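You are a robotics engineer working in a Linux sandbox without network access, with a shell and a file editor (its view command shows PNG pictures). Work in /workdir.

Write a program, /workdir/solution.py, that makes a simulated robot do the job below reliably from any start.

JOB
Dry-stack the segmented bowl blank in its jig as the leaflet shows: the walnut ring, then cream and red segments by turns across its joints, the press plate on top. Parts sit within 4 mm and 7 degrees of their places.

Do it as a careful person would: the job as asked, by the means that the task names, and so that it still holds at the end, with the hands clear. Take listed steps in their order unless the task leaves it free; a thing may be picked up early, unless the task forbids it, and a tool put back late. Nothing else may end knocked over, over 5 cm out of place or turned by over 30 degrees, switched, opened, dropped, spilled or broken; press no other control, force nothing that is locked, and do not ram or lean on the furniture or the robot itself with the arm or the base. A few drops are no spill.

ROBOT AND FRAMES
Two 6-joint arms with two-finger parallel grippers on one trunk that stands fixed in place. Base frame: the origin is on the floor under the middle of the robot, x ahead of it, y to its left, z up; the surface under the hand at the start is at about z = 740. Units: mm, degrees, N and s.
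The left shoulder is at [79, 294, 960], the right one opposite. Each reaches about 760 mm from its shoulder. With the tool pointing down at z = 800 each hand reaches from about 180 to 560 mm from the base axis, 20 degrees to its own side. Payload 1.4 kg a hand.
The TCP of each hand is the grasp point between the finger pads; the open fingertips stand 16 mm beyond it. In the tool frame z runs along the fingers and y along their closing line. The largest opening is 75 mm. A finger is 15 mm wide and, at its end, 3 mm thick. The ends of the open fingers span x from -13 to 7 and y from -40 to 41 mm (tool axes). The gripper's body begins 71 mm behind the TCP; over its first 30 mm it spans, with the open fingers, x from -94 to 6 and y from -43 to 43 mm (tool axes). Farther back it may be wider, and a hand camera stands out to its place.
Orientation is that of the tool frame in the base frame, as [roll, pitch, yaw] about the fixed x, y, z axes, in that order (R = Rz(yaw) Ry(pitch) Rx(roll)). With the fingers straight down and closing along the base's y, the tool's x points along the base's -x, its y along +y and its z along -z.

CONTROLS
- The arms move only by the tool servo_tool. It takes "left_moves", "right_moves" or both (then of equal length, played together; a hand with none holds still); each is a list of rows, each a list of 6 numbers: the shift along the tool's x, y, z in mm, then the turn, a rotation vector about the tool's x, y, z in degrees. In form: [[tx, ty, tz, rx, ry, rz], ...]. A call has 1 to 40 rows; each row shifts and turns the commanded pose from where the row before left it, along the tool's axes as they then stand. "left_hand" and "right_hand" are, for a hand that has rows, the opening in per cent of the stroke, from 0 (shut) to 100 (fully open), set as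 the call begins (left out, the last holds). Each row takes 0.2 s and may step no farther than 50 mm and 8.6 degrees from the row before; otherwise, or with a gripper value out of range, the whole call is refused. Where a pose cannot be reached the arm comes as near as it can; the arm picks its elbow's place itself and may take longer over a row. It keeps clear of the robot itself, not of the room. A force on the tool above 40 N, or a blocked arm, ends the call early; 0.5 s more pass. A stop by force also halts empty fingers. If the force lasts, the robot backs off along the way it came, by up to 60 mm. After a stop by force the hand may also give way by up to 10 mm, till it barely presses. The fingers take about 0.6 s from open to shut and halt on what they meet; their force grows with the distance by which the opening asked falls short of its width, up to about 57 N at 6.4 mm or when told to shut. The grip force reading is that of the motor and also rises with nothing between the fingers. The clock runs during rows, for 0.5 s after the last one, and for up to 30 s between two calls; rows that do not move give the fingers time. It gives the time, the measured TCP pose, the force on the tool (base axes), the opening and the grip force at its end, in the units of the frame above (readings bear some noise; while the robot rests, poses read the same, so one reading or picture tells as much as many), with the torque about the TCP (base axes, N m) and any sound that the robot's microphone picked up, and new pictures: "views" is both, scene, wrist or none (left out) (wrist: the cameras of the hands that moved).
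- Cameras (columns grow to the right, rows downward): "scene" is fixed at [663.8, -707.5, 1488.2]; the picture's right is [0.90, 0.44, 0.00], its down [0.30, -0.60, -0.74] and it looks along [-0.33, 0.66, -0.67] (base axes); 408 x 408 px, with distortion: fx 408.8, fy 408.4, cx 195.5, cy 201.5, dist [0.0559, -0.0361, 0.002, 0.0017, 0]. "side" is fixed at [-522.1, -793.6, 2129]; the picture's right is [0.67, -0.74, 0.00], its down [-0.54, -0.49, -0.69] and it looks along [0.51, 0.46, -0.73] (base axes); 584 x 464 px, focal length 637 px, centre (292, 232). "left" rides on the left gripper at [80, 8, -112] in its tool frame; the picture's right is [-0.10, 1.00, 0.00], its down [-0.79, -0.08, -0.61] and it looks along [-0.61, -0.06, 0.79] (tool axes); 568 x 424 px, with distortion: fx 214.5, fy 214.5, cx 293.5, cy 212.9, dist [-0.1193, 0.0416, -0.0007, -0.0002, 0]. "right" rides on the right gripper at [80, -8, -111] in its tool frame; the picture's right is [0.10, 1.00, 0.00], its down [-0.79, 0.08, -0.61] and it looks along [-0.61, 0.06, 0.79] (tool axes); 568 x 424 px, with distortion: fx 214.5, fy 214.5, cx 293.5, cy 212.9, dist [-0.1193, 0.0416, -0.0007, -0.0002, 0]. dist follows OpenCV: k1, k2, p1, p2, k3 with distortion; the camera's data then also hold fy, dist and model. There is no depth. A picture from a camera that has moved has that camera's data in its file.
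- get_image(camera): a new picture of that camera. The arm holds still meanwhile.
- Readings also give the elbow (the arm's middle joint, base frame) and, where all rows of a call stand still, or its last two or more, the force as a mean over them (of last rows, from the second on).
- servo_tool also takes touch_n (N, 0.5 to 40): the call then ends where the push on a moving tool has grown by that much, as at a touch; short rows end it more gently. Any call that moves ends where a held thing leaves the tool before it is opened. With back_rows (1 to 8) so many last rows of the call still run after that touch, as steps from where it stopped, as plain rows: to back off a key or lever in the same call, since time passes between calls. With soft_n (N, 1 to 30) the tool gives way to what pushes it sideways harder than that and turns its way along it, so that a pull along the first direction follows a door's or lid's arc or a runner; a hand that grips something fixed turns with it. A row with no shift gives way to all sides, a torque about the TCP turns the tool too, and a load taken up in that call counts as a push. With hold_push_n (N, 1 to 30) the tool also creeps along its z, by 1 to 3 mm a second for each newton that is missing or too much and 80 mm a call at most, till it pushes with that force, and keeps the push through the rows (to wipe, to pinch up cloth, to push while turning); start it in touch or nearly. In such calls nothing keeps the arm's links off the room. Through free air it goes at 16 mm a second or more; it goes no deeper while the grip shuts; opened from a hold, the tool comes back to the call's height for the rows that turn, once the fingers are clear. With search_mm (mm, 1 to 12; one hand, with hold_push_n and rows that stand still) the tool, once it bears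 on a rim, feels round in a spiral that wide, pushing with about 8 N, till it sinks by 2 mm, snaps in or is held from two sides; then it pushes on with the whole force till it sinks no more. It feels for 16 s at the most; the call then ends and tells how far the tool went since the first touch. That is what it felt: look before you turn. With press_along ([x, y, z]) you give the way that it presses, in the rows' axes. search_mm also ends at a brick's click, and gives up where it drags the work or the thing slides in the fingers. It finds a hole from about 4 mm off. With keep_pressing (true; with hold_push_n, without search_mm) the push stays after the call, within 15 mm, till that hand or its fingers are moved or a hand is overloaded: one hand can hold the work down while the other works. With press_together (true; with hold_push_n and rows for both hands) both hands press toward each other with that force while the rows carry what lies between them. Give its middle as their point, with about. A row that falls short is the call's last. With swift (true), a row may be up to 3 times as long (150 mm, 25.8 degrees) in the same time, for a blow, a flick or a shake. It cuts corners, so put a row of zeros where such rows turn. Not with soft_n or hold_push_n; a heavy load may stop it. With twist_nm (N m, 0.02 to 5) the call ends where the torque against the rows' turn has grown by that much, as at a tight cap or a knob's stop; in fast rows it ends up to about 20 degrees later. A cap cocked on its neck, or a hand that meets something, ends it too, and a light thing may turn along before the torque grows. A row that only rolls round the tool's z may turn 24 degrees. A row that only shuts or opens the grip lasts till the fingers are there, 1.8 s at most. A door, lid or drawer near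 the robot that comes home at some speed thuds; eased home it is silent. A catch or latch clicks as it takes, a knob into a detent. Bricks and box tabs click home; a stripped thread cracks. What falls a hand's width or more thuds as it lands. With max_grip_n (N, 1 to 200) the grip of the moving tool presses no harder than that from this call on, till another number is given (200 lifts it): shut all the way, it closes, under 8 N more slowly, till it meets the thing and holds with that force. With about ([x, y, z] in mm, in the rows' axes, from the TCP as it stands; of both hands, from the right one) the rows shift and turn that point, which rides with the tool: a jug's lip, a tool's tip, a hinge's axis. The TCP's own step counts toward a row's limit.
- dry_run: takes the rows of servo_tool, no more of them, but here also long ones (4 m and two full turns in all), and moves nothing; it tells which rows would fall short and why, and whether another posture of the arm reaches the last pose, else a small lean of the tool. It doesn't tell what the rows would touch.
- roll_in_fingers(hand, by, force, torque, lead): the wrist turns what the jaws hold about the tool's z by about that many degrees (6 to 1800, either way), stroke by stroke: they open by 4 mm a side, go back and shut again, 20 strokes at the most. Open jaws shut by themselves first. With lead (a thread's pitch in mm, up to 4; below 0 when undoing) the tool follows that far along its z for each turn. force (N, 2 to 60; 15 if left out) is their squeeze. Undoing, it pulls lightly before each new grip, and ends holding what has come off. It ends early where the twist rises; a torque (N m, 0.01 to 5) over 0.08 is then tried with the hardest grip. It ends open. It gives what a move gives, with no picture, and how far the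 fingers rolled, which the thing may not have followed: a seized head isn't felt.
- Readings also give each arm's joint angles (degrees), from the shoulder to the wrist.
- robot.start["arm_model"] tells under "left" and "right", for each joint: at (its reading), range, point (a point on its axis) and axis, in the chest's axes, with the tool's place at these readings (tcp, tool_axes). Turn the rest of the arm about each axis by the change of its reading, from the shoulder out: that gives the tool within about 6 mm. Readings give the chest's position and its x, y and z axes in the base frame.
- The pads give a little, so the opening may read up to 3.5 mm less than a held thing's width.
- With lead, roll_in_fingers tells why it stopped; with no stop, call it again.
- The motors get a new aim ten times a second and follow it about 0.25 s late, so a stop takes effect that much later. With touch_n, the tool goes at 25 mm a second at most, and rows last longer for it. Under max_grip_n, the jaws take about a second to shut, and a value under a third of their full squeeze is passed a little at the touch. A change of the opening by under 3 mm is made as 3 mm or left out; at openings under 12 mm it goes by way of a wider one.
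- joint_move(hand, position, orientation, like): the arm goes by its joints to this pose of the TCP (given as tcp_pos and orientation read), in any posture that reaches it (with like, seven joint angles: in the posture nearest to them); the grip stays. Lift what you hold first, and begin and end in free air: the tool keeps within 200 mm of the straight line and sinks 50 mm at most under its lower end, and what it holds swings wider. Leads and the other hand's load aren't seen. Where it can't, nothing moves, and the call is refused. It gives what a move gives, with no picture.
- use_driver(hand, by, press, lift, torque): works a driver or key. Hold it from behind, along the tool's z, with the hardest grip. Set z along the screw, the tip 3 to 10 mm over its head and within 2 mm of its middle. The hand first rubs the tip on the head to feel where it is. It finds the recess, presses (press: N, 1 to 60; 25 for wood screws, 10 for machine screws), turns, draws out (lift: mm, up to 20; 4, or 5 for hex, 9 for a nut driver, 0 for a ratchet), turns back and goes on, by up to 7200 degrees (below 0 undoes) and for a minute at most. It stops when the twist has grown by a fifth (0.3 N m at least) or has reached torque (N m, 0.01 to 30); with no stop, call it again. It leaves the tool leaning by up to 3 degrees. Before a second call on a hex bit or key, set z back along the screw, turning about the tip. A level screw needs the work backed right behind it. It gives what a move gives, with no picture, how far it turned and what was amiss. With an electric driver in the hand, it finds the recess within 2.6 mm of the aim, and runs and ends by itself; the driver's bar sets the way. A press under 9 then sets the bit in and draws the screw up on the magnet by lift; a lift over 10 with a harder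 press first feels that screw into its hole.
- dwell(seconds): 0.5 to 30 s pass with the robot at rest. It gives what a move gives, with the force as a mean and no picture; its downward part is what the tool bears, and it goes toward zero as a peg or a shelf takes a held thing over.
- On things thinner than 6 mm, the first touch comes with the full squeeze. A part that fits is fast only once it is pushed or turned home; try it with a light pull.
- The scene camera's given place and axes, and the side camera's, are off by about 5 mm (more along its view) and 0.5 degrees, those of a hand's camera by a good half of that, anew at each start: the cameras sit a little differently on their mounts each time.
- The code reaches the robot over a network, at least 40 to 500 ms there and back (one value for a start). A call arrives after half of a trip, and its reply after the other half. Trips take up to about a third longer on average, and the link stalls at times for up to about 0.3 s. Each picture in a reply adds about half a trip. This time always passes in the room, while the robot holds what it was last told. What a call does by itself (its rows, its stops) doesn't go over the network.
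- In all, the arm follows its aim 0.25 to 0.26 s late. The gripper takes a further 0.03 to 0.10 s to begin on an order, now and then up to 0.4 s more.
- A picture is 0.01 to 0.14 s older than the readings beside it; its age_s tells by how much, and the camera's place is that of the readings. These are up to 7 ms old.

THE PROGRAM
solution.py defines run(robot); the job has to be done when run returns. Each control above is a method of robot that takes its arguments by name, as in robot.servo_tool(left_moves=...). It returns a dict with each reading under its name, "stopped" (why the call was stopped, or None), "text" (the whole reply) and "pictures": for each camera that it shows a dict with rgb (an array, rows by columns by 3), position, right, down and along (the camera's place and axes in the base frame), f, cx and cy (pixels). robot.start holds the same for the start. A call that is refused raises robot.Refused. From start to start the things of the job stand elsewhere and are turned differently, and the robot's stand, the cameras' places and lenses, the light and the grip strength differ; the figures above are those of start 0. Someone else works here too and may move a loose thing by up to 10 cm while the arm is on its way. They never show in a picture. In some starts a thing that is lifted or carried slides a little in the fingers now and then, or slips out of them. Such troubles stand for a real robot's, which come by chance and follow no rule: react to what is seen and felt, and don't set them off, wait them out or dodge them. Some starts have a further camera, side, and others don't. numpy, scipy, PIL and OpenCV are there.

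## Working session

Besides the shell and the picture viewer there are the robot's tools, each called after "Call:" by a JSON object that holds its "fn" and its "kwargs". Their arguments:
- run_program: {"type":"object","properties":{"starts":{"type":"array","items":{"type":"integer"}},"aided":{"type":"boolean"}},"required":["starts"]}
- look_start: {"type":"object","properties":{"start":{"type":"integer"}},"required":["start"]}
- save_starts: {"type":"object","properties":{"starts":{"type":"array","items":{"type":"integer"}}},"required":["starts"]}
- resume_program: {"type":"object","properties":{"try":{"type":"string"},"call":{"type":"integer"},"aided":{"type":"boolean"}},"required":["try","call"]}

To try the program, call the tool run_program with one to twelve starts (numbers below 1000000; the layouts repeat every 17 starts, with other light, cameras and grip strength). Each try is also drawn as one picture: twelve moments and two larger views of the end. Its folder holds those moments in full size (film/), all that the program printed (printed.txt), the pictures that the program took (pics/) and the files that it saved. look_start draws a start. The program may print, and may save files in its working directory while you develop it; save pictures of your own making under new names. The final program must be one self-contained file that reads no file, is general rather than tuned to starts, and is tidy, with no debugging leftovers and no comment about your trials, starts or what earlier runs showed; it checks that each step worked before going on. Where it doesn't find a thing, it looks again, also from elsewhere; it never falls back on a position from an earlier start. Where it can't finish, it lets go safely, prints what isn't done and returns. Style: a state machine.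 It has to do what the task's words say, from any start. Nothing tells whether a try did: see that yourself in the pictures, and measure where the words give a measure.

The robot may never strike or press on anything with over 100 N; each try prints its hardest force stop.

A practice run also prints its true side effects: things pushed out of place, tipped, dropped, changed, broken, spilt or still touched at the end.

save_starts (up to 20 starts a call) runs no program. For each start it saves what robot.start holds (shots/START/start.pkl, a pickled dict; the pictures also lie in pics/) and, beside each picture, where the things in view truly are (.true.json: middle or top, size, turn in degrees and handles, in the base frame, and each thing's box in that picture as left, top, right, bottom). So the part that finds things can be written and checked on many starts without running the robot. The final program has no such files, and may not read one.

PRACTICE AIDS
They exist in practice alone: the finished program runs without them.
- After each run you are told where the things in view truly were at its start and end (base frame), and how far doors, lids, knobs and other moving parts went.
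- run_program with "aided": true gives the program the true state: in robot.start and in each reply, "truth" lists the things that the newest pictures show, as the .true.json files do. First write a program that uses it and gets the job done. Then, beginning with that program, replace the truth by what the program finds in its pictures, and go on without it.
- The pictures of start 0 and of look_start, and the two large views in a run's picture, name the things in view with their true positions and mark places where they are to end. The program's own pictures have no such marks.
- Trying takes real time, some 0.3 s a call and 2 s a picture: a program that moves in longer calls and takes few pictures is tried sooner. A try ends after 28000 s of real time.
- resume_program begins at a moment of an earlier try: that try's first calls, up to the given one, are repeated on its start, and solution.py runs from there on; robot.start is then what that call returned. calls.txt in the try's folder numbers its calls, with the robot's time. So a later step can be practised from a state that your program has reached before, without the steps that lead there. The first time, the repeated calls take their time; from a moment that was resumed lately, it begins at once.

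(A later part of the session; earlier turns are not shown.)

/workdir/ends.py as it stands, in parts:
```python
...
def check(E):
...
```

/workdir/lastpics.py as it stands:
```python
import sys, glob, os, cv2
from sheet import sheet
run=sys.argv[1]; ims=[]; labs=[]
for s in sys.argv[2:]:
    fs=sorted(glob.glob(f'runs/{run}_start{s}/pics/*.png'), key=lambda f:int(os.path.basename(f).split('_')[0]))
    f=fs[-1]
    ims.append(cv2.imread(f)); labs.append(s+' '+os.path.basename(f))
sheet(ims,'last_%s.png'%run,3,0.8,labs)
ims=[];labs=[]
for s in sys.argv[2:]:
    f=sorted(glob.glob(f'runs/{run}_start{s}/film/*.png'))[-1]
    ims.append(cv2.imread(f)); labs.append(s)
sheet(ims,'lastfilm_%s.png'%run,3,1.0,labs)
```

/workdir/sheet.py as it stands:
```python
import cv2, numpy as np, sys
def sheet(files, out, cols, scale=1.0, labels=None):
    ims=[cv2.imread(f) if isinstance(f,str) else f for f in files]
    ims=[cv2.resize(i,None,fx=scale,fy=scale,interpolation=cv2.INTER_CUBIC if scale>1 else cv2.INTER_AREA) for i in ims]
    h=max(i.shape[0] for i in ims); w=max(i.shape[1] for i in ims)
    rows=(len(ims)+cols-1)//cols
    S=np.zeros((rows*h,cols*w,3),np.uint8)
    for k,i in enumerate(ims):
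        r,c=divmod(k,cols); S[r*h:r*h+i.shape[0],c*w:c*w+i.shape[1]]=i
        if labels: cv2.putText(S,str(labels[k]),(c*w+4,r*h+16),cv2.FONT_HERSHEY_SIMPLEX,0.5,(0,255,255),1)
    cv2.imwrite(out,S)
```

View /workdir/last_035.png

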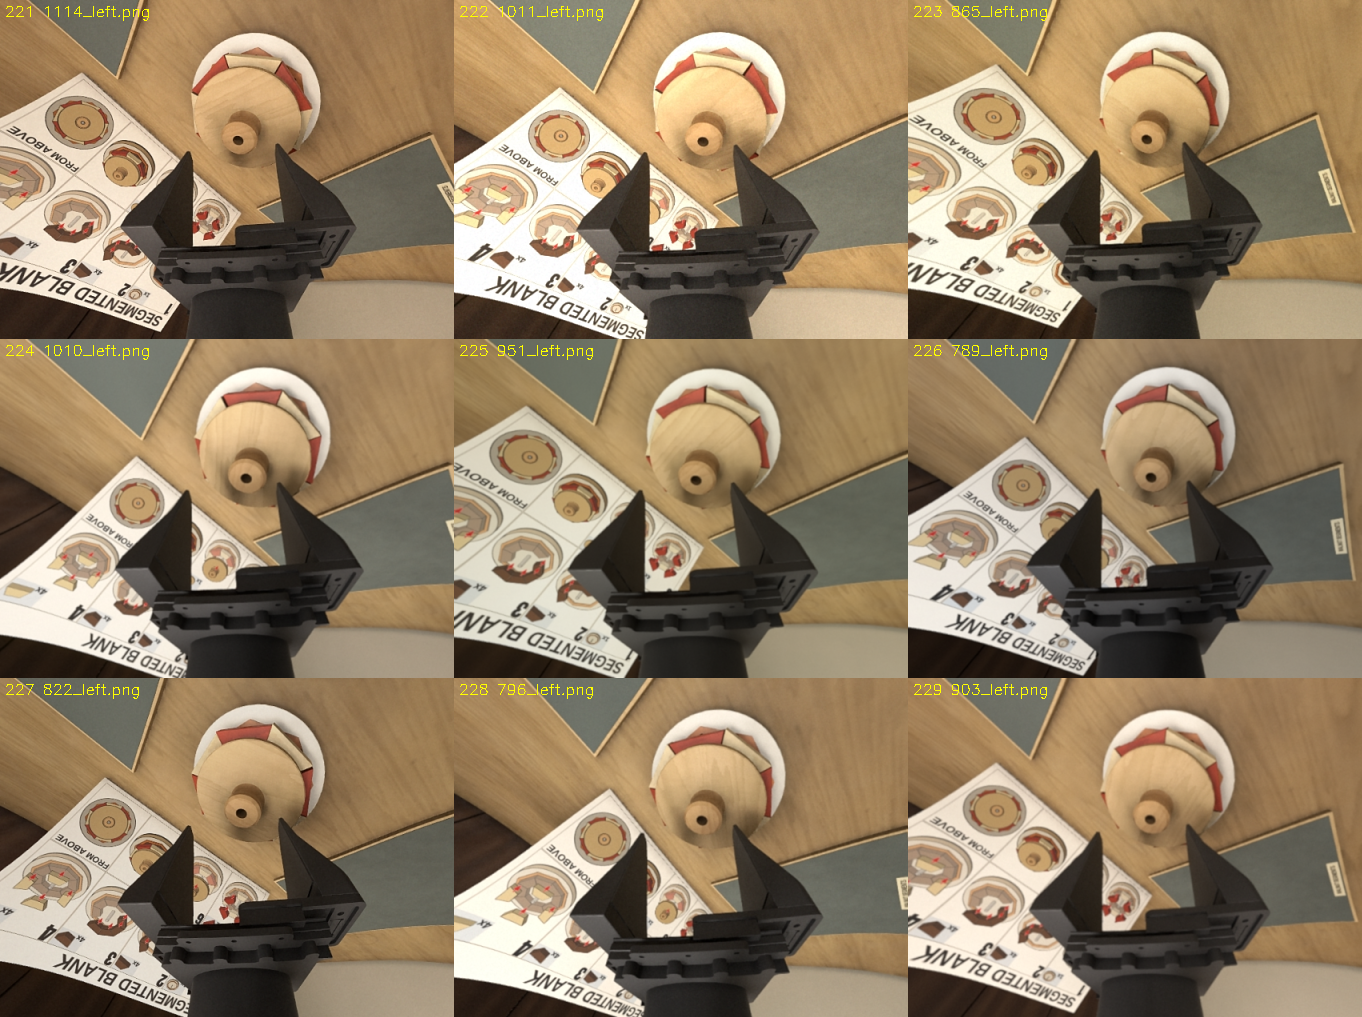

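View /workdir/lastfilm_035.png

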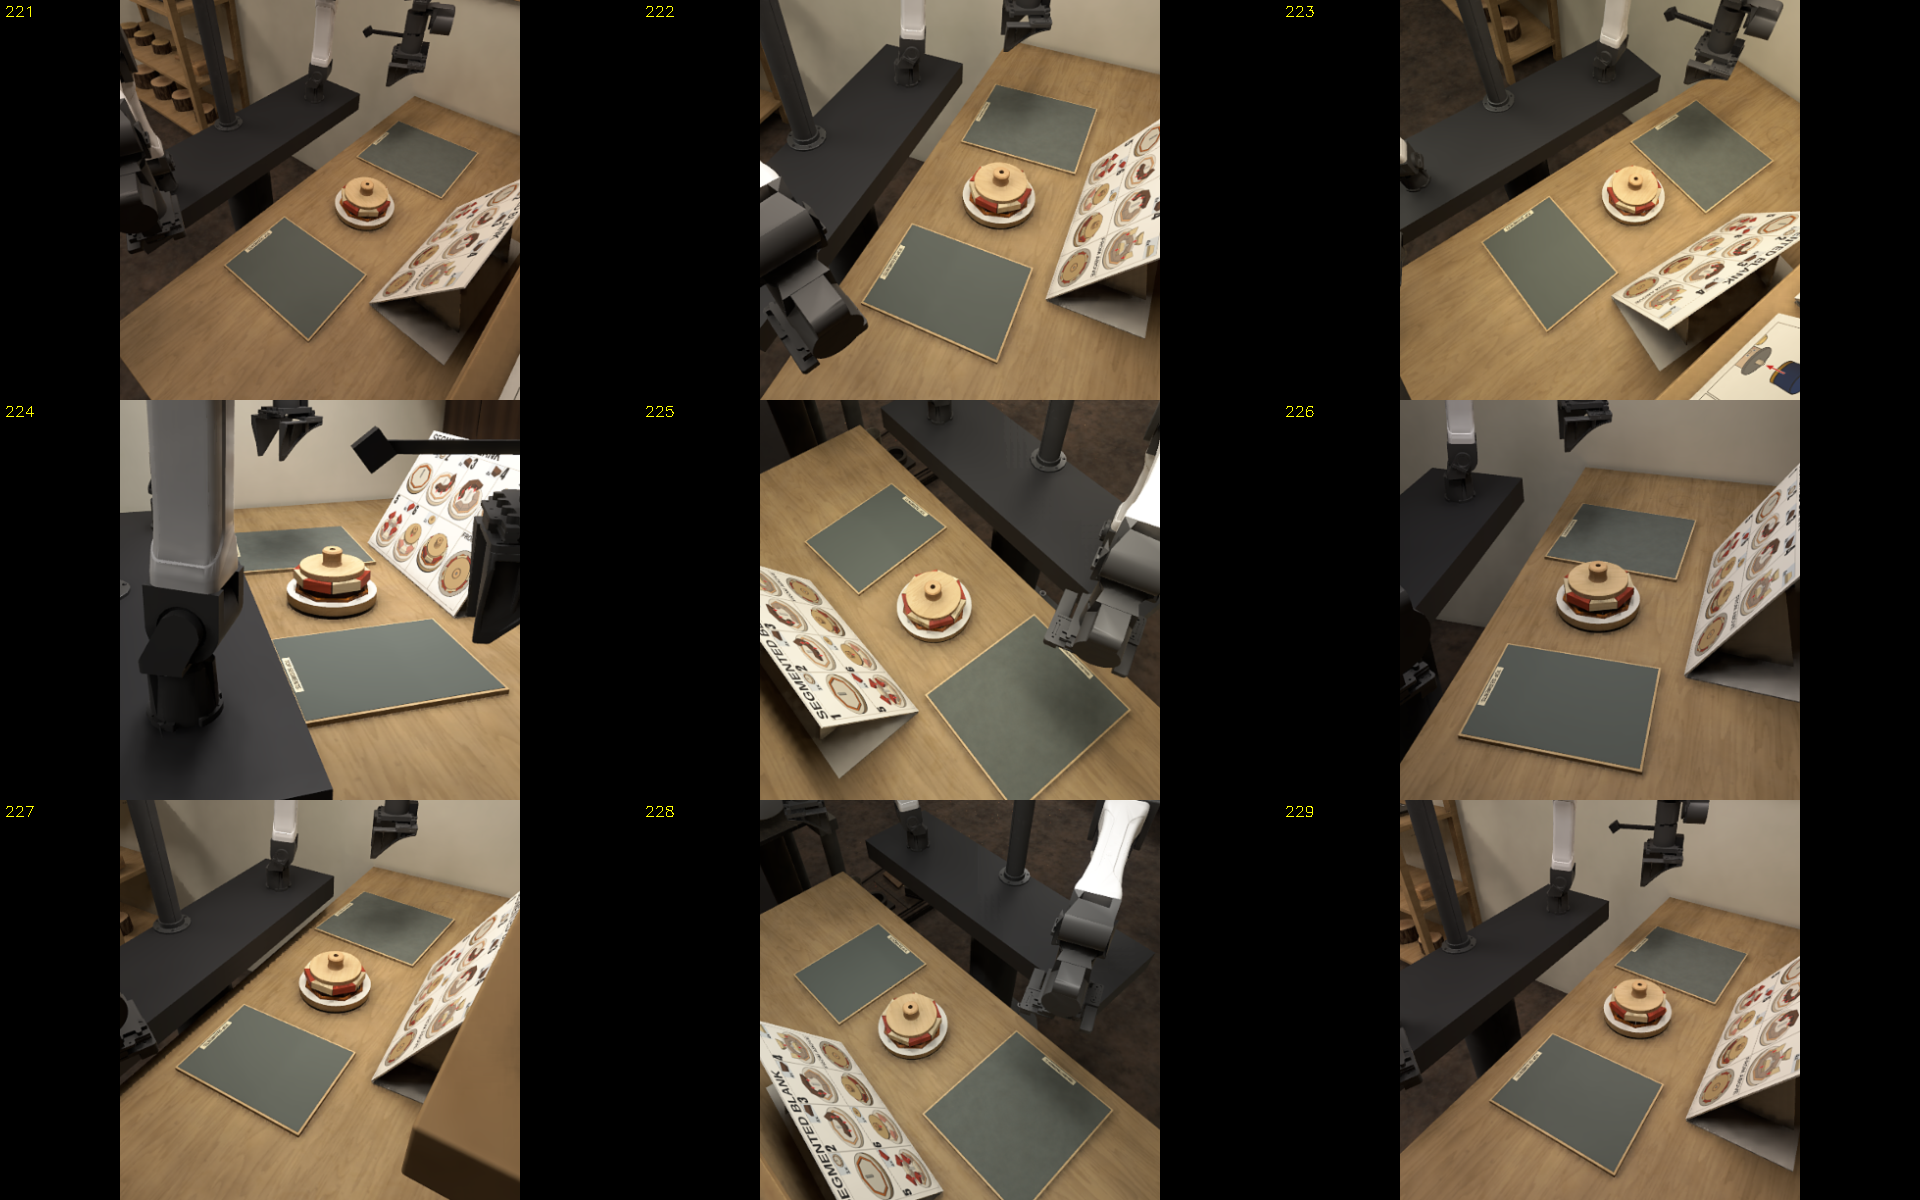

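Call:
{"fn": "run_program", "kwargs": {"starts": [230,231,232,233,234,235,236,237]}}

```text
start 230: the program ran to its end; ended at 1647 s after 848 calls; force stops 0; side effects: none; picture: runs/036_start230/film.png
truly, at the start (base frame, mm): ring jig middle [316.0, 142.0, 779.0], turned 67.0 degrees; walnut segment middle [193.0, 368.0, 758.0], turned -151.0 degrees; walnut segment middle [230.0, 448.0, 758.0], turned -95.0 degrees; walnut segment middle [214.0, 509.0, 758.0], turned -171.0 degrees; walnut segment middle [290.0, 358.0, 758.0], turned -94.0 degrees; walnut segment middle [290.0, 448.0, 758.0], turned -87.0 degrees; walnut segment middle [294.0, 559.0, 758.0], turned 79.0 degrees; walnut segment middle [335.0, 399.0, 758.0], turned 108.0 degrees; walnut segment middle [396.0, 401.0, 758.0], turned -33.0 degrees; maple segment middle [198.0, -111.0, 758.0], turned -99.0 degrees; padauk segment middle [184.0, -198.0, 756.0], turned 34.0 degrees; maple segment middle [301.0, -53.0, 758.0], turned -82.0 degrees; padauk segment middle [318.0, -194.0, 758.0], turned -97.0 degrees; maple segment middle [365.0, -51.0, 758.0], turned -94.0 degrees; padauk segment middle [369.0, -155.0, 758.0], turned -87.0 degrees; maple segment middle [431.0, -31.0, 758.0], turned -127.0 degrees
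truly, at the end (base frame, mm): ring jig middle [316.0, 142.0, 779.0], turned 67.0 degrees; walnut segment middle [357.0, 160.0, 775.0], turned 113.0 degrees; walnut segment middle [357.0, 124.0, 775.0], turned 66.0 degrees; walnut segment middle [273.0, 125.0, 775.0], turned -68.0 degrees; walnut segment middle [332.0, 185.0, 775.0], turned 157.0 degrees; walnut segment middle [332.0, 99.0, 775.0], turned 22.0 degrees; walnut segment middle [273.0, 160.0, 775.0], turned -113.0 degrees; walnut segment middle [297.0, 100.0, 775.0], turned -24.0 degrees; maple segment middle [370.0, 142.0, 793.0], turned 90.0 degrees; padauk segment middle [279.0, 181.0, 793.0], turned -134.0 degrees; maple segment middle [263.0, 141.0, 793.0], turned -90.0 degrees; padauk segment middle [354.0, 104.0, 793.0], turned 44.0 degrees; maple segment middle [316.0, 89.0, 793.0], turned 0.0 degrees; padauk segment middle [278.0, 104.0, 793.0], turned -45.0 degrees; maple segment middle [316.0, 196.0, 793.0], turned 180.0 degrees; padauk segment middle [353.0, 180.0, 793.0], turned 135.0 degrees
grip: the fingers do not hold the cream part
The blank is stacked and the press plate is on.

start 231: the program ran to its end; ended at 1723 s after 780 calls; force stops 0; side effects: none; picture: runs/036_start231/film.png
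truly, at the start (base frame, mm): ring jig middle [452.0, 3.0, 779.0], turned 104.0 degrees; walnut segment middle [299.0, 167.0, 754.0], turned -162.0 degrees; walnut segment middle [352.0, 300.0, 758.0], turned 55.0 degrees; walnut segment middle [312.0, 404.0, 758.0], turned -83.0 degrees; walnut segment middle [388.0, 230.0, 758.0], turned -89.0 degrees; walnut segment middle [402.0, 334.0, 758.0], turned -78.0 degrees; walnut segment middle [375.0, 461.0, 758.0], turned 157.0 degrees; walnut segment middle [452.0, 236.0, 758.0], turned -81.0 degrees; walnut segment middle [557.0, 215.0, 758.0], turned -105.0 degrees; maple segment middle [325.0, -221.0, 758.0], turned -156.0 degrees; padauk segment middle [317.0, -384.0, 753.0], turned 171.0 degrees; maple segment middle [409.0, -206.0, 758.0], turned -84.0 degrees; padauk segment middle [409.0, -310.0, 758.0], turned -90.0 degrees; maple segment middle [473.0, -206.0, 758.0], turned -96.0 degrees; padauk segment middle [441.0, -412.0, 749.0], turned 74.0 degrees; maple segment middle [554.0, -246.0, 758.0], turned -69.0 degrees
truly, at the end (base frame, mm): ring jig middle [420.0, 29.0, 779.0], turned 111.0 degrees; walnut segment middle [437.0, -13.0, 775.0], turned 22.0 degrees; walnut segment middle [376.0, 14.0, 775.0], turned -70.0 degrees; walnut segment middle [462.0, 12.0, 775.0], turned 67.0 degrees; walnut segment middle [378.0, 49.0, 775.0], turned -114.0 degrees; walnut segment middle [462.0, 47.0, 775.0], turned 112.0 degrees; walnut segment middle [401.0, -13.0, 775.0], turned -25.0 degrees; maple segment middle [381.0, 67.0, 793.0], turned -137.0 degrees; padauk segment middle [366.0, 30.0, 793.0], turned -91.0 degrees; maple segment middle [456.0, -9.0, 793.0], turned 43.0 degrees; padauk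 segment middle [474.0, 28.0, 793.0], turned 88.0 degrees; maple segment middle [461.0, 66.0, 793.0], turned 133.0 degrees; padauk segment middle [422.0, 82.0, 793.0], turned 178.0 degrees; maple segment middle [381.0, -7.0, 793.0], turned -46.0 degrees; padauk segment middle [418.0, -25.0, 793.0], turned -2.0 degrees; press plate middle [420.0, 30.0, 822.0], turned 100.0 degrees
The blank is stacked and the press plate is on.

start 232: the program ran to its end; ended at 1923 s after 860 calls; force stops 0; side effects: none; picture: runs/036_start232/film.png
truly, at the start (base frame, mm): ring jig middle [408.0, 129.0, 779.0], turned 95.0 degrees; walnut segment middle [308.0, 330.0, 758.0], turned 85.0 degrees; walnut segment middle [331.0, 442.0, 758.0], turned -97.0 degrees; walnut segment middle [332.0, 593.0, 756.0], turned -49.0 degrees; walnut segment middle [387.0, 350.0, 758.0], turned -96.0 degrees; walnut segment middle [391.0, 440.0, 758.0], turned -89.0 degrees; walnut segment middle [394.0, 530.0, 758.0], turned -95.0 degrees; walnut segment middle [443.0, 358.0, 758.0], turned 39.0 degrees; walnut segment middle [517.0, 345.0, 758.0], turned -94.0 degrees; maple segment middle [330.0, -48.0, 758.0], turned -84.0 degrees; padauk segment middle [262.0, -105.0, 753.0], turned -78.0 degrees; maple segment middle [394.0, -47.0, 758.0], turned -83.0 degrees; padauk segment middle [394.0, -134.0, 758.0], turned -27.0 degrees; maple segment middle [458.0, -45.0, 758.0], turned -95.0 degrees; padauk segment middle [463.0, -198.0, 758.0], turned 165.0 degrees; maple segment middle [527.0, -69.0, 758.0], turned 152.0 degrees
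truly, at the end (base frame, mm): ring jig middle [408.0, 129.0, 779.0], turned 95.0 degrees; walnut segment middle [437.0, 165.0, 775.0], turned 141.0 degrees; walnut segment middle [442.0, 100.0, 775.0], turned 50.0 degrees; walnut segment middle [455.0, 133.0, 775.0], turned 95.0 degrees; walnut segment middle [377.0, 94.0, 775.0], turned -40.0 degrees; walnut segment middle [361.0, 125.0, 775.0], turned -85.0 degrees; walnut segment middle [403.0, 175.0, 775.0], turned -174.0 degrees; walnut segment middle [411.0, 83.0, 775.0], turned 3.0 degrees; walnut segment middle [372.0, 158.0, 775.0], turned -130.0 degrees; maple segment middle [433.0, 82.0, 793.0], turned 27.0 degrees; padauk segment middle [459.0, 112.0, 793.0], turned 73.0 degrees; maple segment middle [361.0, 104.0, 793.0], turned -63.0 degrees; padauk segment middle [392.0, 78.0, 793.0], turned -18.0 degrees; maple segment middle [383.0, 177.0, 793.0], turned -152.0 degrees; padauk segment middle [424.0, 180.0, 793.0], turned 162.0 degrees; maple segment middle [455.0, 153.0, 793.0], turned 118.0 degrees
The blank is stacked and the press plate is on.

start 233: the program ran to its end; ended at 1604 s after 761 calls; force stops 0; side effects: none; picture: runs/036_start233/film.png
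truly, at the start (base frame, mm): ring jig middle [315.0, 97.0, 779.0], turned 41.0 degrees; walnut segment middle [220.0, 329.0, 758.0], turned -95.0 degrees; walnut segment middle [234.0, 397.0, 758.0], turned -153.0 degrees; walnut segment middle [223.0, 478.0, 758.0], turned 40.0 degrees; walnut segment middle [280.0, 323.0, 758.0], turned -100.0 degrees; walnut segment middle [289.0, 412.0, 758.0], turned -93.0 degrees; walnut segment middle [298.0, 502.0, 758.0], turned -99.0 degrees; walnut segment middle [344.0, 316.0, 758.0], turned -92.0 degrees; walnut segment middle [414.0, 347.0, 758.0], turned -87.0 degrees; maple segment middle [232.0, -193.0, 758.0], turned 3.0 degrees; padauk segment middle [236.0, -273.0, 758.0], turned 163.0 degrees; maple segment middle [307.0, -110.0, 758.0], turned -82.0 degrees; padauk segment middle [311.0, -214.0, 758.0], turned -88.0 degrees; maple segment middle [371.0, -107.0, 758.0], turned -94.0 degrees; padauk segment middle [375.0, -211.0, 758.0], turned -87.0 degrees; maple segment middle [456.0, -91.0, 758.0], turned -114.0 degrees
truly, at the end (base frame, mm): ring jig middle [315.0, 97.0, 779.0], turned 41.0 degrees; walnut segment middle [350.0, 127.0, 775.0], turned 131.0 degrees; walnut segment middle [285.0, 132.0, 775.0], turned -139.0 degrees; walnut segment middle [280.0, 68.0, 775.0], turned -50.0 degrees; walnut segment middle [311.0, 51.0, 775.0], turned -3.0 degrees; walnut segment middle [318.0, 143.0, 775.0], turned 176.0 degrees; walnut segment middle [361.0, 93.0, 775.0], turned 86.0 degrees; walnut segment middle [345.0, 62.0, 775.0], turned 41.0 degrees; walnut segment middle [269.0, 101.0, 775.0], turned -94.0 degrees; maple segment middle [297.0, 147.0, 793.0], turned -162.0 degrees; padauk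 segment middle [338.0, 144.0, 793.0], turned 153.0 degrees; maple segment middle [334.0, 46.0, 793.0], turned 18.0 degrees; padauk segment middle [363.0, 74.0, 793.0], turned 63.0 degrees; maple segment middle [264.0, 80.0, 793.0], turned -71.0 degrees; padauk segment middle [267.0, 120.0, 793.0], turned -116.0 degrees; maple segment middle [366.0, 114.0, 793.0], turned 108.0 degrees
grip: the fingers do not hold the walnut part
The blank is stacked and the press plate is on.

start 234: the program ran to its end; ended at 1615 s after 846 calls; force stops 0; side effects: none; picture: runs/036_start234/film.png
truly, at the start (base frame, mm): ring jig middle [504.0, 32.0, 779.0], turned -78.0 degrees; walnut segment middle [347.0, 233.0, 758.0], turned -48.0 degrees; walnut segment middle [377.0, 375.0, 758.0], turned -96.0 degrees; walnut segment middle [374.0, 440.0, 758.0], turned -95.0 degrees; walnut segment middle [415.0, 229.0, 758.0], turned 36.0 degrees; walnut segment middle [422.0, 343.0, 758.0], turned -94.0 degrees; walnut segment middle [435.0, 423.0, 758.0], turned 83.0 degrees; walnut segment middle [475.0, 245.0, 758.0], turned -93.0 degrees; walnut segment middle [547.0, 212.0, 758.0], turned -69.0 degrees; maple segment middle [369.0, -232.0, 758.0], turned -63.0 degrees; padauk segment middle [354.0, -309.0, 758.0], turned 158.0 degrees; maple segment middle [459.0, -206.0, 758.0], turned -84.0 degrees; padauk segment middle [469.0, -279.0, 758.0], turned -131.0 degrees; maple segment middle [523.0, -206.0, 758.0], turned -96.0 degrees; padauk segment middle [465.0, -413.0, 749.0], turned -68.0 degrees; maple segment middle [587.0, -206.0, 758.0], turned -95.0 degrees
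truly, at the end (base frame, mm): ring jig middle [466.0, 54.0, 779.0], turned -78.0 degrees; walnut segment middle [421.0, 46.0, 775.0], turned -79.0 degrees; walnut segment middle [491.0, 93.0, 775.0], turned 146.0 degrees; walnut segment middle [505.0, 29.0, 775.0], turned 57.0 degrees; walnut segment middle [427.0, 80.0, 775.0], turned -124.0 degrees; walnut segment middle [440.0, 17.0, 775.0], turned -34.0 degrees; walnut segment middle [474.0, 9.0, 775.0], turned 11.0 degrees; maple segment middle [497.0, 9.0, 793.0], turned 34.0 degrees; padauk segment middle [476.0, 107.0, 793.0], turned 170.0 degrees; maple segment middle [512.0, 85.0, 793.0], turned 124.0 degrees; padauk segment middle [414.0, 64.0, 793.0], turned -101.0 degrees; maple segment middle [436.0, 99.0, 793.0], turned -146.0 degrees; padauk segment middle [456.0, 1.0, 793.0], turned -11.0 degrees; maple segment middle [424.0, 25.0, 793.0], turned -56.0 degrees; padauk segment middle [520.0, 44.0, 793.0], turned 78.0 degrees; press plate middle [467.0, 54.0, 822.0], turned 128.0 degrees
grip: the fingers do not hold the cream part
The blank is stacked and the press plate is on.

start 235: the program ran to its end; ended at 1424 s after 748 calls; force stops 0; side effects: none; picture: runs/036_start235/film.png
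truly, at the start (base frame, mm): ring jig middle [450.0, 73.0, 779.0], turned -74.0 degrees; walnut segment middle [312.0, 297.0, 758.0], turned -180.0 degrees; walnut segment middle [330.0, 344.0, 758.0], turned 176.0 degrees; walnut segment middle [329.0, 419.0, 758.0], turned -112.0 degrees; walnut segment middle [364.0, 226.0, 758.0], turned 173.0 degrees; walnut segment middle [398.0, 354.0, 758.0], turned -85.0 degrees; walnut segment middle [395.0, 444.0, 758.0], turned -91.0 degrees; walnut segment middle [467.0, 267.0, 758.0], turned -84.0 degrees; walnut segment middle [531.0, 269.0, 758.0], turned -90.0 degrees; maple segment middle [280.0, -188.0, 758.0], turned 95.0 degrees; padauk segment middle [289.0, -351.0, 755.0], turned -152.0 degrees; maple segment middle [397.0, -149.0, 758.0], turned -94.0 degrees; padauk segment middle [403.0, -333.0, 758.0], turned 166.0 degrees; maple segment middle [456.0, -170.0, 758.0], turned -93.0 degrees; padauk segment middle [461.0, -274.0, 758.0], turned -86.0 degrees; maple segment middle [520.0, -167.0, 758.0], turned -92.0 degrees
truly, at the end (base frame, mm): ring jig middle [443.0, 80.0, 779.0], turned -72.0 degrees; walnut segment middle [428.0, 124.0, 775.0], turned -162.0 degrees; walnut segment middle [403.0, 100.0, 775.0], turned -117.0 degrees; walnut segment middle [464.0, 122.0, 775.0], turned 153.0 degrees; walnut segment middle [421.0, 39.0, 775.0], turned -28.0 degrees; walnut segment middle [399.0, 66.0, 775.0], turned -72.0 degrees; walnut segment middle [485.0, 59.0, 775.0], turned 63.0 degrees; walnut segment middle [457.0, 35.0, 775.0], turned 18.0 degrees; maple segment middle [480.0, 39.0, 793.0], turned 40.0 degrees; padauk segment middle [497.0, 75.0, 793.0], turned 86.0 degrees; maple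 segment middle [408.0, 120.0, 793.0], turned -139.0 degrees; padauk segment middle [446.0, 133.0, 793.0], turned 176.0 degrees; maple segment middle [403.0, 45.0, 793.0], turned -50.0 degrees; padauk segment middle [440.0, 26.0, 793.0], turned -5.0 degrees; maple segment middle [483.0, 116.0, 793.0], turned 130.0 degrees; padauk segment middle [390.0, 84.0, 793.0], turned -94.0 degrees
The blank is stacked and the press plate is on.

start 236: the program ran to its end; ended at 1395 s after 747 calls; force stops 0; side effects: none; picture: runs/036_start236/film.png
truly, at the start (base frame, mm): ring jig middle [332.0, 98.0, 779.0], turned 81.0 degrees; walnut segment middle [189.0, 325.0, 758.0], turned 29.0 degrees; walnut segment middle [224.0, 436.0, 758.0], turned -99.0 degrees; walnut segment middle [230.0, 526.0, 758.0], turned -92.0 degrees; walnut segment middle [291.0, 376.0, 758.0], turned 111.0 degrees; walnut segment middle [304.0, 445.0, 758.0], turned 77.0 degrees; walnut segment middle [285.0, 549.0, 758.0], turned -135.0 degrees; walnut segment middle [349.0, 373.0, 758.0], turned -95.0 degrees; walnut segment middle [405.0, 375.0, 758.0], turned -30.0 degrees; maple segment middle [198.0, -107.0, 758.0], turned 125.0 degrees; padauk segment middle [183.0, -205.0, 758.0], turned 52.0 degrees; maple segment middle [277.0, -87.0, 758.0], turned -84.0 degrees; padauk segment middle [277.0, -169.0, 758.0], turned 120.0 degrees; maple segment middle [341.0, -88.0, 758.0], turned -96.0 degrees; padauk segment middle [338.0, -224.0, 758.0], turned -115.0 degrees; maple segment middle [429.0, -134.0, 758.0], turned -137.0 degrees
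truly, at the end (base frame, mm): ring jig middle [332.0, 98.0, 779.0], turned 81.0 degrees; walnut segment middle [377.0, 91.0, 775.0], turned 82.0 degrees; walnut segment middle [369.0, 126.0, 775.0], turned 126.0 degrees; walnut segment middle [339.0, 143.0, 775.0], turned 171.0 degrees; walnut segment middle [324.0, 53.0, 775.0], turned -9.0 degrees; walnut segment middle [304.0, 134.0, 775.0], turned -144.0 degrees; walnut segment middle [359.0, 61.0, 775.0], turned 36.0 degrees; walnut segment middle [294.0, 71.0, 775.0], turned -54.0 degrees; walnut segment middle [286.0, 105.0, 775.0], turned -99.0 degrees; maple segment middle [383.0, 111.0, 793.0], turned 104.0 degrees; padauk segment middle [360.0, 144.0, 793.0], turned 150.0 degrees; maple segment middle [344.0, 47.0, 793.0], turned 13.0 degrees; padauk segment middle [378.0, 71.0, 793.0], turned 59.0 degrees; maple segment middle [280.0, 85.0, 793.0], turned -76.0 degrees; padauk segment middle [285.0, 126.0, 793.0], turned -121.0 degrees; maple segment middle [319.0, 151.0, 793.0], turned -166.0 degrees
The blank is stacked and the press plate is on.

start 237: the program ran to its end; ended at 1574 s after 837 calls; force stops 0; side effects: none; picture: runs/036_start237/film.png
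truly, at the start (base frame, mm): ring jig middle [480.0, 22.0, 779.0], turned -90.0 degrees; walnut segment middle [369.0, 217.0, 758.0], turned -90.0 degrees; walnut segment middle [371.0, 307.0, 758.0], turned -96.0 degrees; walnut segment middle [361.0, 430.0, 758.0], turned 149.0 degrees; walnut segment middle [437.0, 195.0, 758.0], turned 66.0 degrees; walnut segment middle [431.0, 306.0, 758.0], turned -88.0 degrees; walnut segment middle [432.0, 396.0, 758.0], turned -94.0 degrees; walnut segment middle [494.0, 215.0, 758.0], turned -87.0 degrees; walnut segment middle [589.0, 184.0, 758.0], turned 13.0 degrees; maple segment middle [398.0, -217.0, 758.0], turned 22.0 degrees; padauk segment middle [395.0, -318.0, 758.0], turned 110.0 degrees; maple segment middle [456.0, -188.0, 758.0], turned -80.0 degrees; padauk segment middle [479.0, -306.0, 758.0], turned -81.0 degrees; maple segment middle [520.0, -183.0, 758.0], turned -92.0 degrees; padauk segment middle [580.0, -355.0, 753.0], turned -172.0 degrees; maple segment middle [589.0, -152.0, 758.0], turned 91.0 degrees
truly, at the end (base frame, mm): ring jig middle [444.0, 45.0, 779.0], turned -83.0 degrees; walnut segment middle [398.0, 40.0, 775.0], turned -83.0 degrees; walnut segment middle [480.0, 17.0, 775.0], turned 53.0 degrees; walnut segment middle [415.0, 9.0, 775.0], turned -38.0 degrees; walnut segment middle [407.0, 73.0, 775.0], turned -128.0 degrees; walnut segment middle [451.0, -1.0, 775.0], turned 7.0 degrees; maple segment middle [472.0, -2.0, 793.0], turned 29.0 degrees; padauk segment middle [430.0, -5.0, 793.0], turned -16.0 degrees; maple segment middle [397.0, 19.0, 793.0], turned -60.0 degrees; padauk segment middle [391.0, 60.0, 793.0], turned -104.0 degrees; maple segment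 middle [489.0, 73.0, 793.0], turned 120.0 degrees; padauk segment middle [457.0, 96.0, 793.0], turned 165.0 degrees; maple segment middle [417.0, 91.0, 793.0], turned -149.0 degrees; padauk segment middle [495.0, 31.0, 793.0], turned 75.0 degrees; press plate middle [444.0, 45.0, 822.0], turned 126.0 degrees; walnut segments board middle [481.0, 310.0, 744.0], turned -91.0 degrees
The blank is stacked and the press plate is on.
```

```bash
cd /workdir && cat > ends3.py <<'EOF'
from ends import check
E = {
230: "316 142 67|357 160 113,357 124 66,273 125 -68,332 185 157,332 99 22,273 160 -113,297 100 -24|370 142 90,263 141 -90,316 89 0,316 196 180|279 181 -134,354 104 44,278 104 -45,353 180 135",
231: "420 29 111|437 -13 22,376 14 -70,462 12 67,378 49 -114,462 47 112,401 -13 -25|381 67 -137,456 -9 43,461 66 133,381 -7 -46|366 30 -91,474 28 88,422 82 178,418 -25 -2",
232: "408 129 95|437 165 141,442 100 50,455 133 95,377 94 -40,361 125 -85,403 175 -174,411 83 3,372 158 -130|433 82 27,361 104 -63,383 177 -152,455 153 118|459 112 73,392 78 -18,424 180 162",
233: "315 97 41|350 127 131,285 132 -139,280 68 -50,311 51 -3,318 143 176,361 93 86,345 62 41,269 101 -94|297 147 -162,334 46 18,264 80 -71,366 114 108|338 144 153,363 74 63,267 120 -116",
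234: "466 54 -78|421 46 -79,491 93 146,505 29 57,427 80 -124,440 17 -34,474 9 11|497 9 34,512 85 124,436 99 -146,424 25 -56|476 107 170,414 64 -101,456 1 -11,520 44 78",
235: "443 80 -72|428 124 -162,403 100 -117,464 122 153,421 39 -28,399 66 -72,485 59 63,457 35 18|480 39 40,408 120 -139,403 45 -50,483 116 130|497 75 86,446 133 176,440 26 -5,390 84 -94",
236: "332 98 81|377 91 82,369 126 126,339 143 171,324 53 -9,304 134 -144,359 61 36,294 71 -54,286 105 -99|383 111 104,344 47 13,280 85 -76,319 151 -166|360 144 150,378 71 59,285 126 -121",
237: "444 45 -83|398 40 -83,480 17 53,415 9 -38,407 73 -128,451 -1 7|472 -2 29,397 19 -60,489 73 120,417 91 -149|430 -5 -16,391 60 -104,457 96 165,495 31 75",
}
check(E)
EOF
python ends3.py; python lastpics.py 036 230 231 232 233 234 235 236 237; cmp solution.py final_c.py && echo same
```

```text
230 worst 2.1 mm 1.5 deg [[0, 2, 3, 4, 5, 6, 7], [0, 2, 4, 6], [1, 3, 5, 7]]
231 worst 2.3 mm 1.0 deg [[1, 2, 3, 4, 5, 6], [0, 2, 4, 6], [1, 3, 5, 7]]
232 worst 1.5 mm 2.0 deg [[0, 1, 2, 3, 4, 5, 6, 7], [0, 2, 4, 6], [3, 5, 7]]
233 worst 2.0 mm 1.0 deg [[0, 1, 2, 3, 4, 5, 6, 7], [1, 3, 5, 7], [0, 2, 6]]
234 worst 2.5 mm 1.5 deg [[0, 1, 3, 5, 6, 7], [0, 2, 4, 6], [1, 3, 5, 7]]
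235 worst 2.3 mm 1.0 deg [[0, 1, 3, 4, 5, 6, 7], [0, 2, 4, 6], [1, 3, 5, 7]]
236 worst 1.5 mm 1.5 deg [[0, 1, 2, 3, 4, 5, 6, 7], [0, 2, 4, 6], [1, 5, 7]]
237 worst 2.3 mm 1.5 deg [[0, 1, 5, 6, 7], [0, 2, 4, 6], [1, 3, 5, 7]]
same
```

View /workdir/last_036.png

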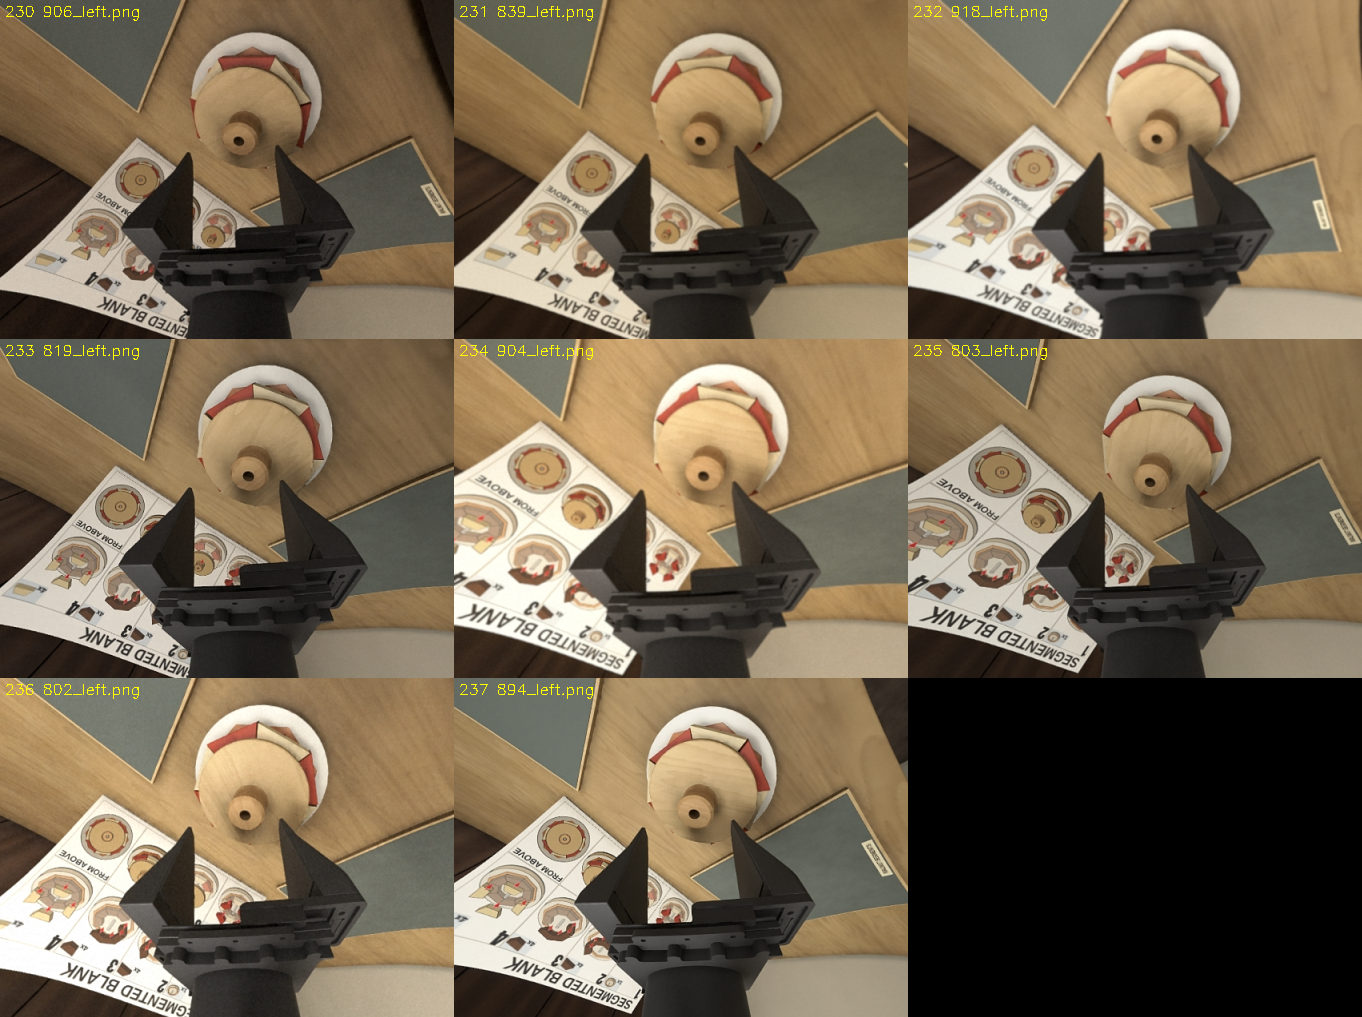

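View /workdir/lastfilm_036.png

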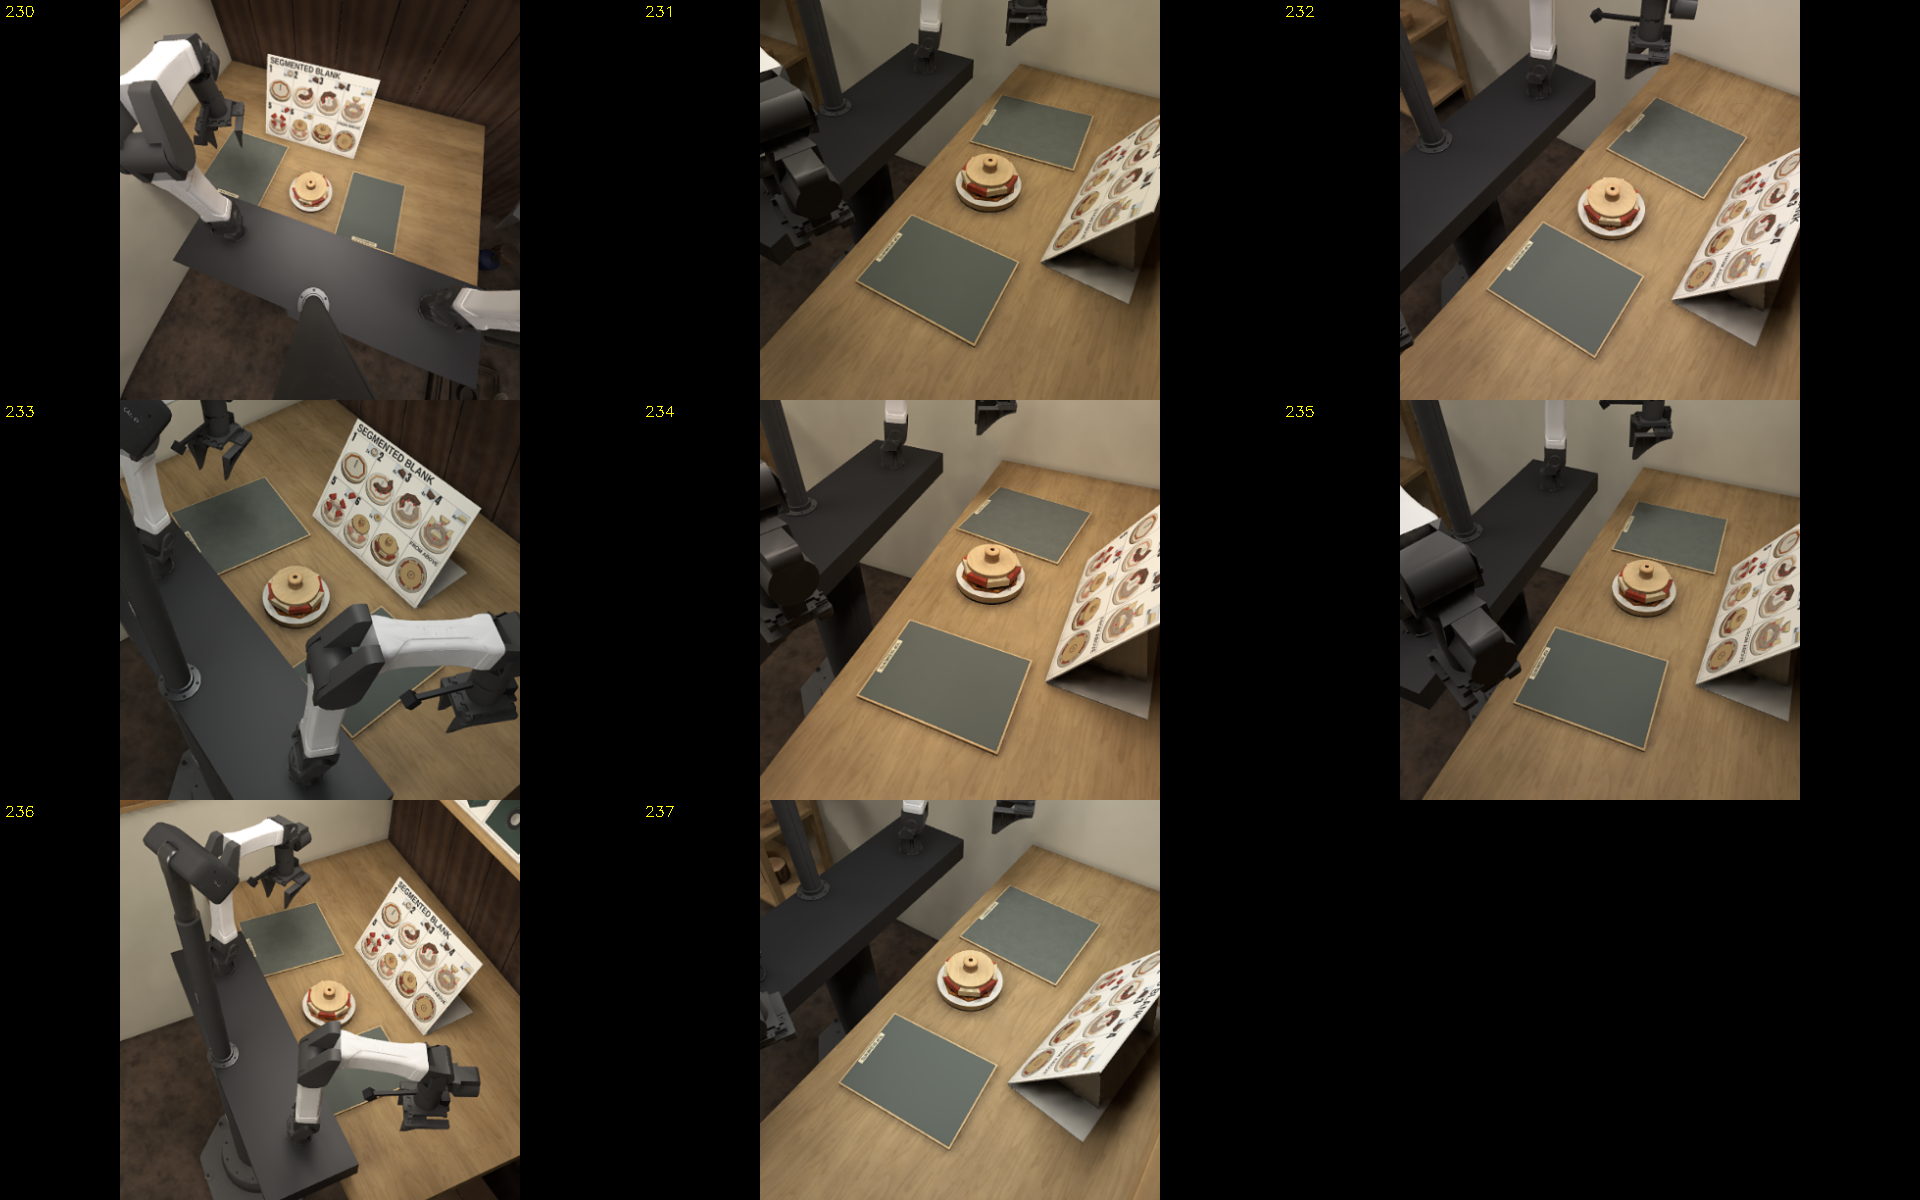

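```bash
cd /workdir && ls runs/036_start233; head -5 runs/036_start233/calls.txt | cut -c1-300; grep -n "fingers do not hold" -B28 -A6 solution.py | head -80
```

```text
calls.txt
film
film.png
pics
printed.txt
solution.py
1 5.8 s servo_tool
2 7.1 s servo_tool
3 10.1 s servo_tool
4 10.4 s get_image
5 15.8 s servo_tool
2089-        if np.linalg.norm(miss[:3]) > 4:
2090-            raise Mishap('the fingers are blocked on their way to the part')
2091-
2092-    def open_and_leave(self):
2093-        self.arm.spread_fingers(self.move.width + 2 * FINGER_ROOM)
2094-        self.arm.glide(backed_off(self.arm.pose, 28), 6)
2095-
2096-    def let_go(self):
2097-        """Lowers what is still held till it rests on something, and lets go."""
2098-        if self.hold is not None and self.feels_part():
2099-            down = (-4 * self.arm.pose[2, :3]).tolist() + [0.0] * 3
2100-            try:
2101-                self.arm.send([down] * 30, touch_n=6)
2102-            except Mishap:
2103-                pass
2104-            self.arm.anchor()
2105-            self.open_and_leave()
2106-
2107-    def can_hold(self, pose, grip, least_room=0.0):
2108-        grips = Grips([grip], [0], self.move.width)
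2109-        effort = self.site.effort(pose, grips, self.site.others(self.move.part), least_room=least_room, leeway=3)
2110-        return np.isfinite(effort[self.arms.index(self.arm), 0])
2111-
2112-    def feels_part(self):
2113-        return 4 < self.arm.opening < self.move.width + 6
2114-
2115-    def feel_hold(self):
2116-        if not self.feels_part():
2117:            raise Mishap(f'the fingers do not hold the {self.move.part.kind} part')
2118-
2119-    def take_aim(self, view):
2120-        """Tells from the view where the jig is and, till a touch has told it better, how the part is held."""
2121-        self.feel_hold()
2122-        part = self.move.part
2123-        others = [other for other in self.site.parts if other is not part and other.gap(view.tool[:3, 3]) < 80]
```

```bash
cd /workdir && grep -n "def grip" -A45 solution.py | sed -n 1,140p; grep -n "def recover" -A30 solution.py
```

```text
1919:    def grip(self):
1920-        move, arm = self.move, self.arm
1921-        tool = move.part.pose @ move.grip
1922-        self.reach_for(tool)
1923-        arm.spread_fingers(0, rows=6)
1924-        miss = step_between(np.eye(4), inverse(arm.pose) @ tool)
1925-        self.hold = self.first_hold = moved(np.eye(4), miss * ALONG_PADS) @ inverse(move.grip)
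1926-        self.site.in_hand, self.touched_down = move.part, False
1927-        self.feel_hold()
1928-        arm.glide(backed_off(tool, 24), 7)
1929-        return self.carry
1930-
1931-    def carry(self):
1932-        move, arm = self.move, self.arm
1933-        arm.travel(self.tool_for(0 * Z), carry(self.hold, move.part.shape.corners))
1934-        arm.anchor()
1935-        self.feel_hold()
1936-        if not move.in_jig:
1937-            return self.set_aside
1938-        view = arm.look()
1939-        self.hold = self.first_hold = find_slide(view, move.part.shape, self.first_hold)
1940-        self.take_aim(view)
1941-        swung = np.linalg.norm(step_between(inverse(move.grip), self.hold)[3:])
1942-        if swung > 8 or not self.can_hold(move.goal(), inverse(self.hold), least_room=-1.5):
1943-            raise Mishap('the part cannot be put in its place as it is held')
1944-        return self.fit_plate if move.part.kind == 'plate' else self.fit_segment
1945-
1946-    def fit_segment(self):
1947-        """Goes down outside the ring, slides in between the neighbours over the fence, and lowers the part."""
1948-        ledge = WAY_INTO_RING * Y + (FENCE_HEIGHT if self.move.part.kind == 'walnut' else 0) * Z
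1949-        above = (ledge + 4.5) * Z
1950-        self.touch_down(ledge)
1951-        self.bring(ledge * Y + above, 1.0)
1952-        self.steer(ledge * Y + above, 0.9)
1953-        self.bring(3 * Y + above, 0.9)
1954-        self.arm.settle(self.tool_for(above), 0.7)
1955-        self.lower(above)
1956-        return self.release
1957-
1958-    def fit_plate(self):
1959-        above = (PIN_HEIGHT - 2 * THICKNESS + 3.5) * Z
1960-        self.bring(above, 0.7)
1961-        self.lower(above)
1962-        return self.release
1963-
1964-    def set_aside(self):
1993:    def recover(self):
1994-        """Takes a part that is still held to a free spot; otherwise frees the hand."""
1995-        arm, move = self.arm, self.move
1996-        if self.hold is not None and self.feels_part():
1997-            spots = Options.on_table(self.site, move.part, Grips([inverse(self.hold)], [0], move.width), move.origin)
1998-            efforts = spots.efforts[:, self.arms.index(arm), 0]
1999-            move.aim_at(spots, efforts.argmin() if np.isfinite(efforts).any() else -1)
2000-            return self.carry
2001-        if self.hold is not None:
2002-            self.site.parts.remove(move.part)
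2003-            self.hold = self.site.in_hand = None
2004-        if 5 < arm.opening < STROKE - 2 * FINGER_ROOM and arm.squeeze > 5:
2005-            arm.spread_fingers(arm.opening + 2 * FINGER_ROOM)
2006-        arm.glide(arm.lifted(backed_off(arm.pose, 15)), 7)
2007-        return self.verify if self.calibrated else self.calibrate
2008-
2009-    def finish(self):
2010-        for step in (self.let_go, *(arm.park for arm in self.arms)):
2011-            try:
2012-                step()
2013-            except Mishap as mishap:
2014-                print(f'finish: {mishap}')
2015-        empty = self.site.progress()[1] if self.site.jig else STEPS
2016-        for kind, places in empty.items():
2017-            print(f'not done: {len(places)} x {kind} not in place')
2018-        if not empty:
2019-            print('The blank is stacked and the press plate is on.')
2020-
2021-    # ---- steps that states share
2022-
2023-    def use(self, arm):
```

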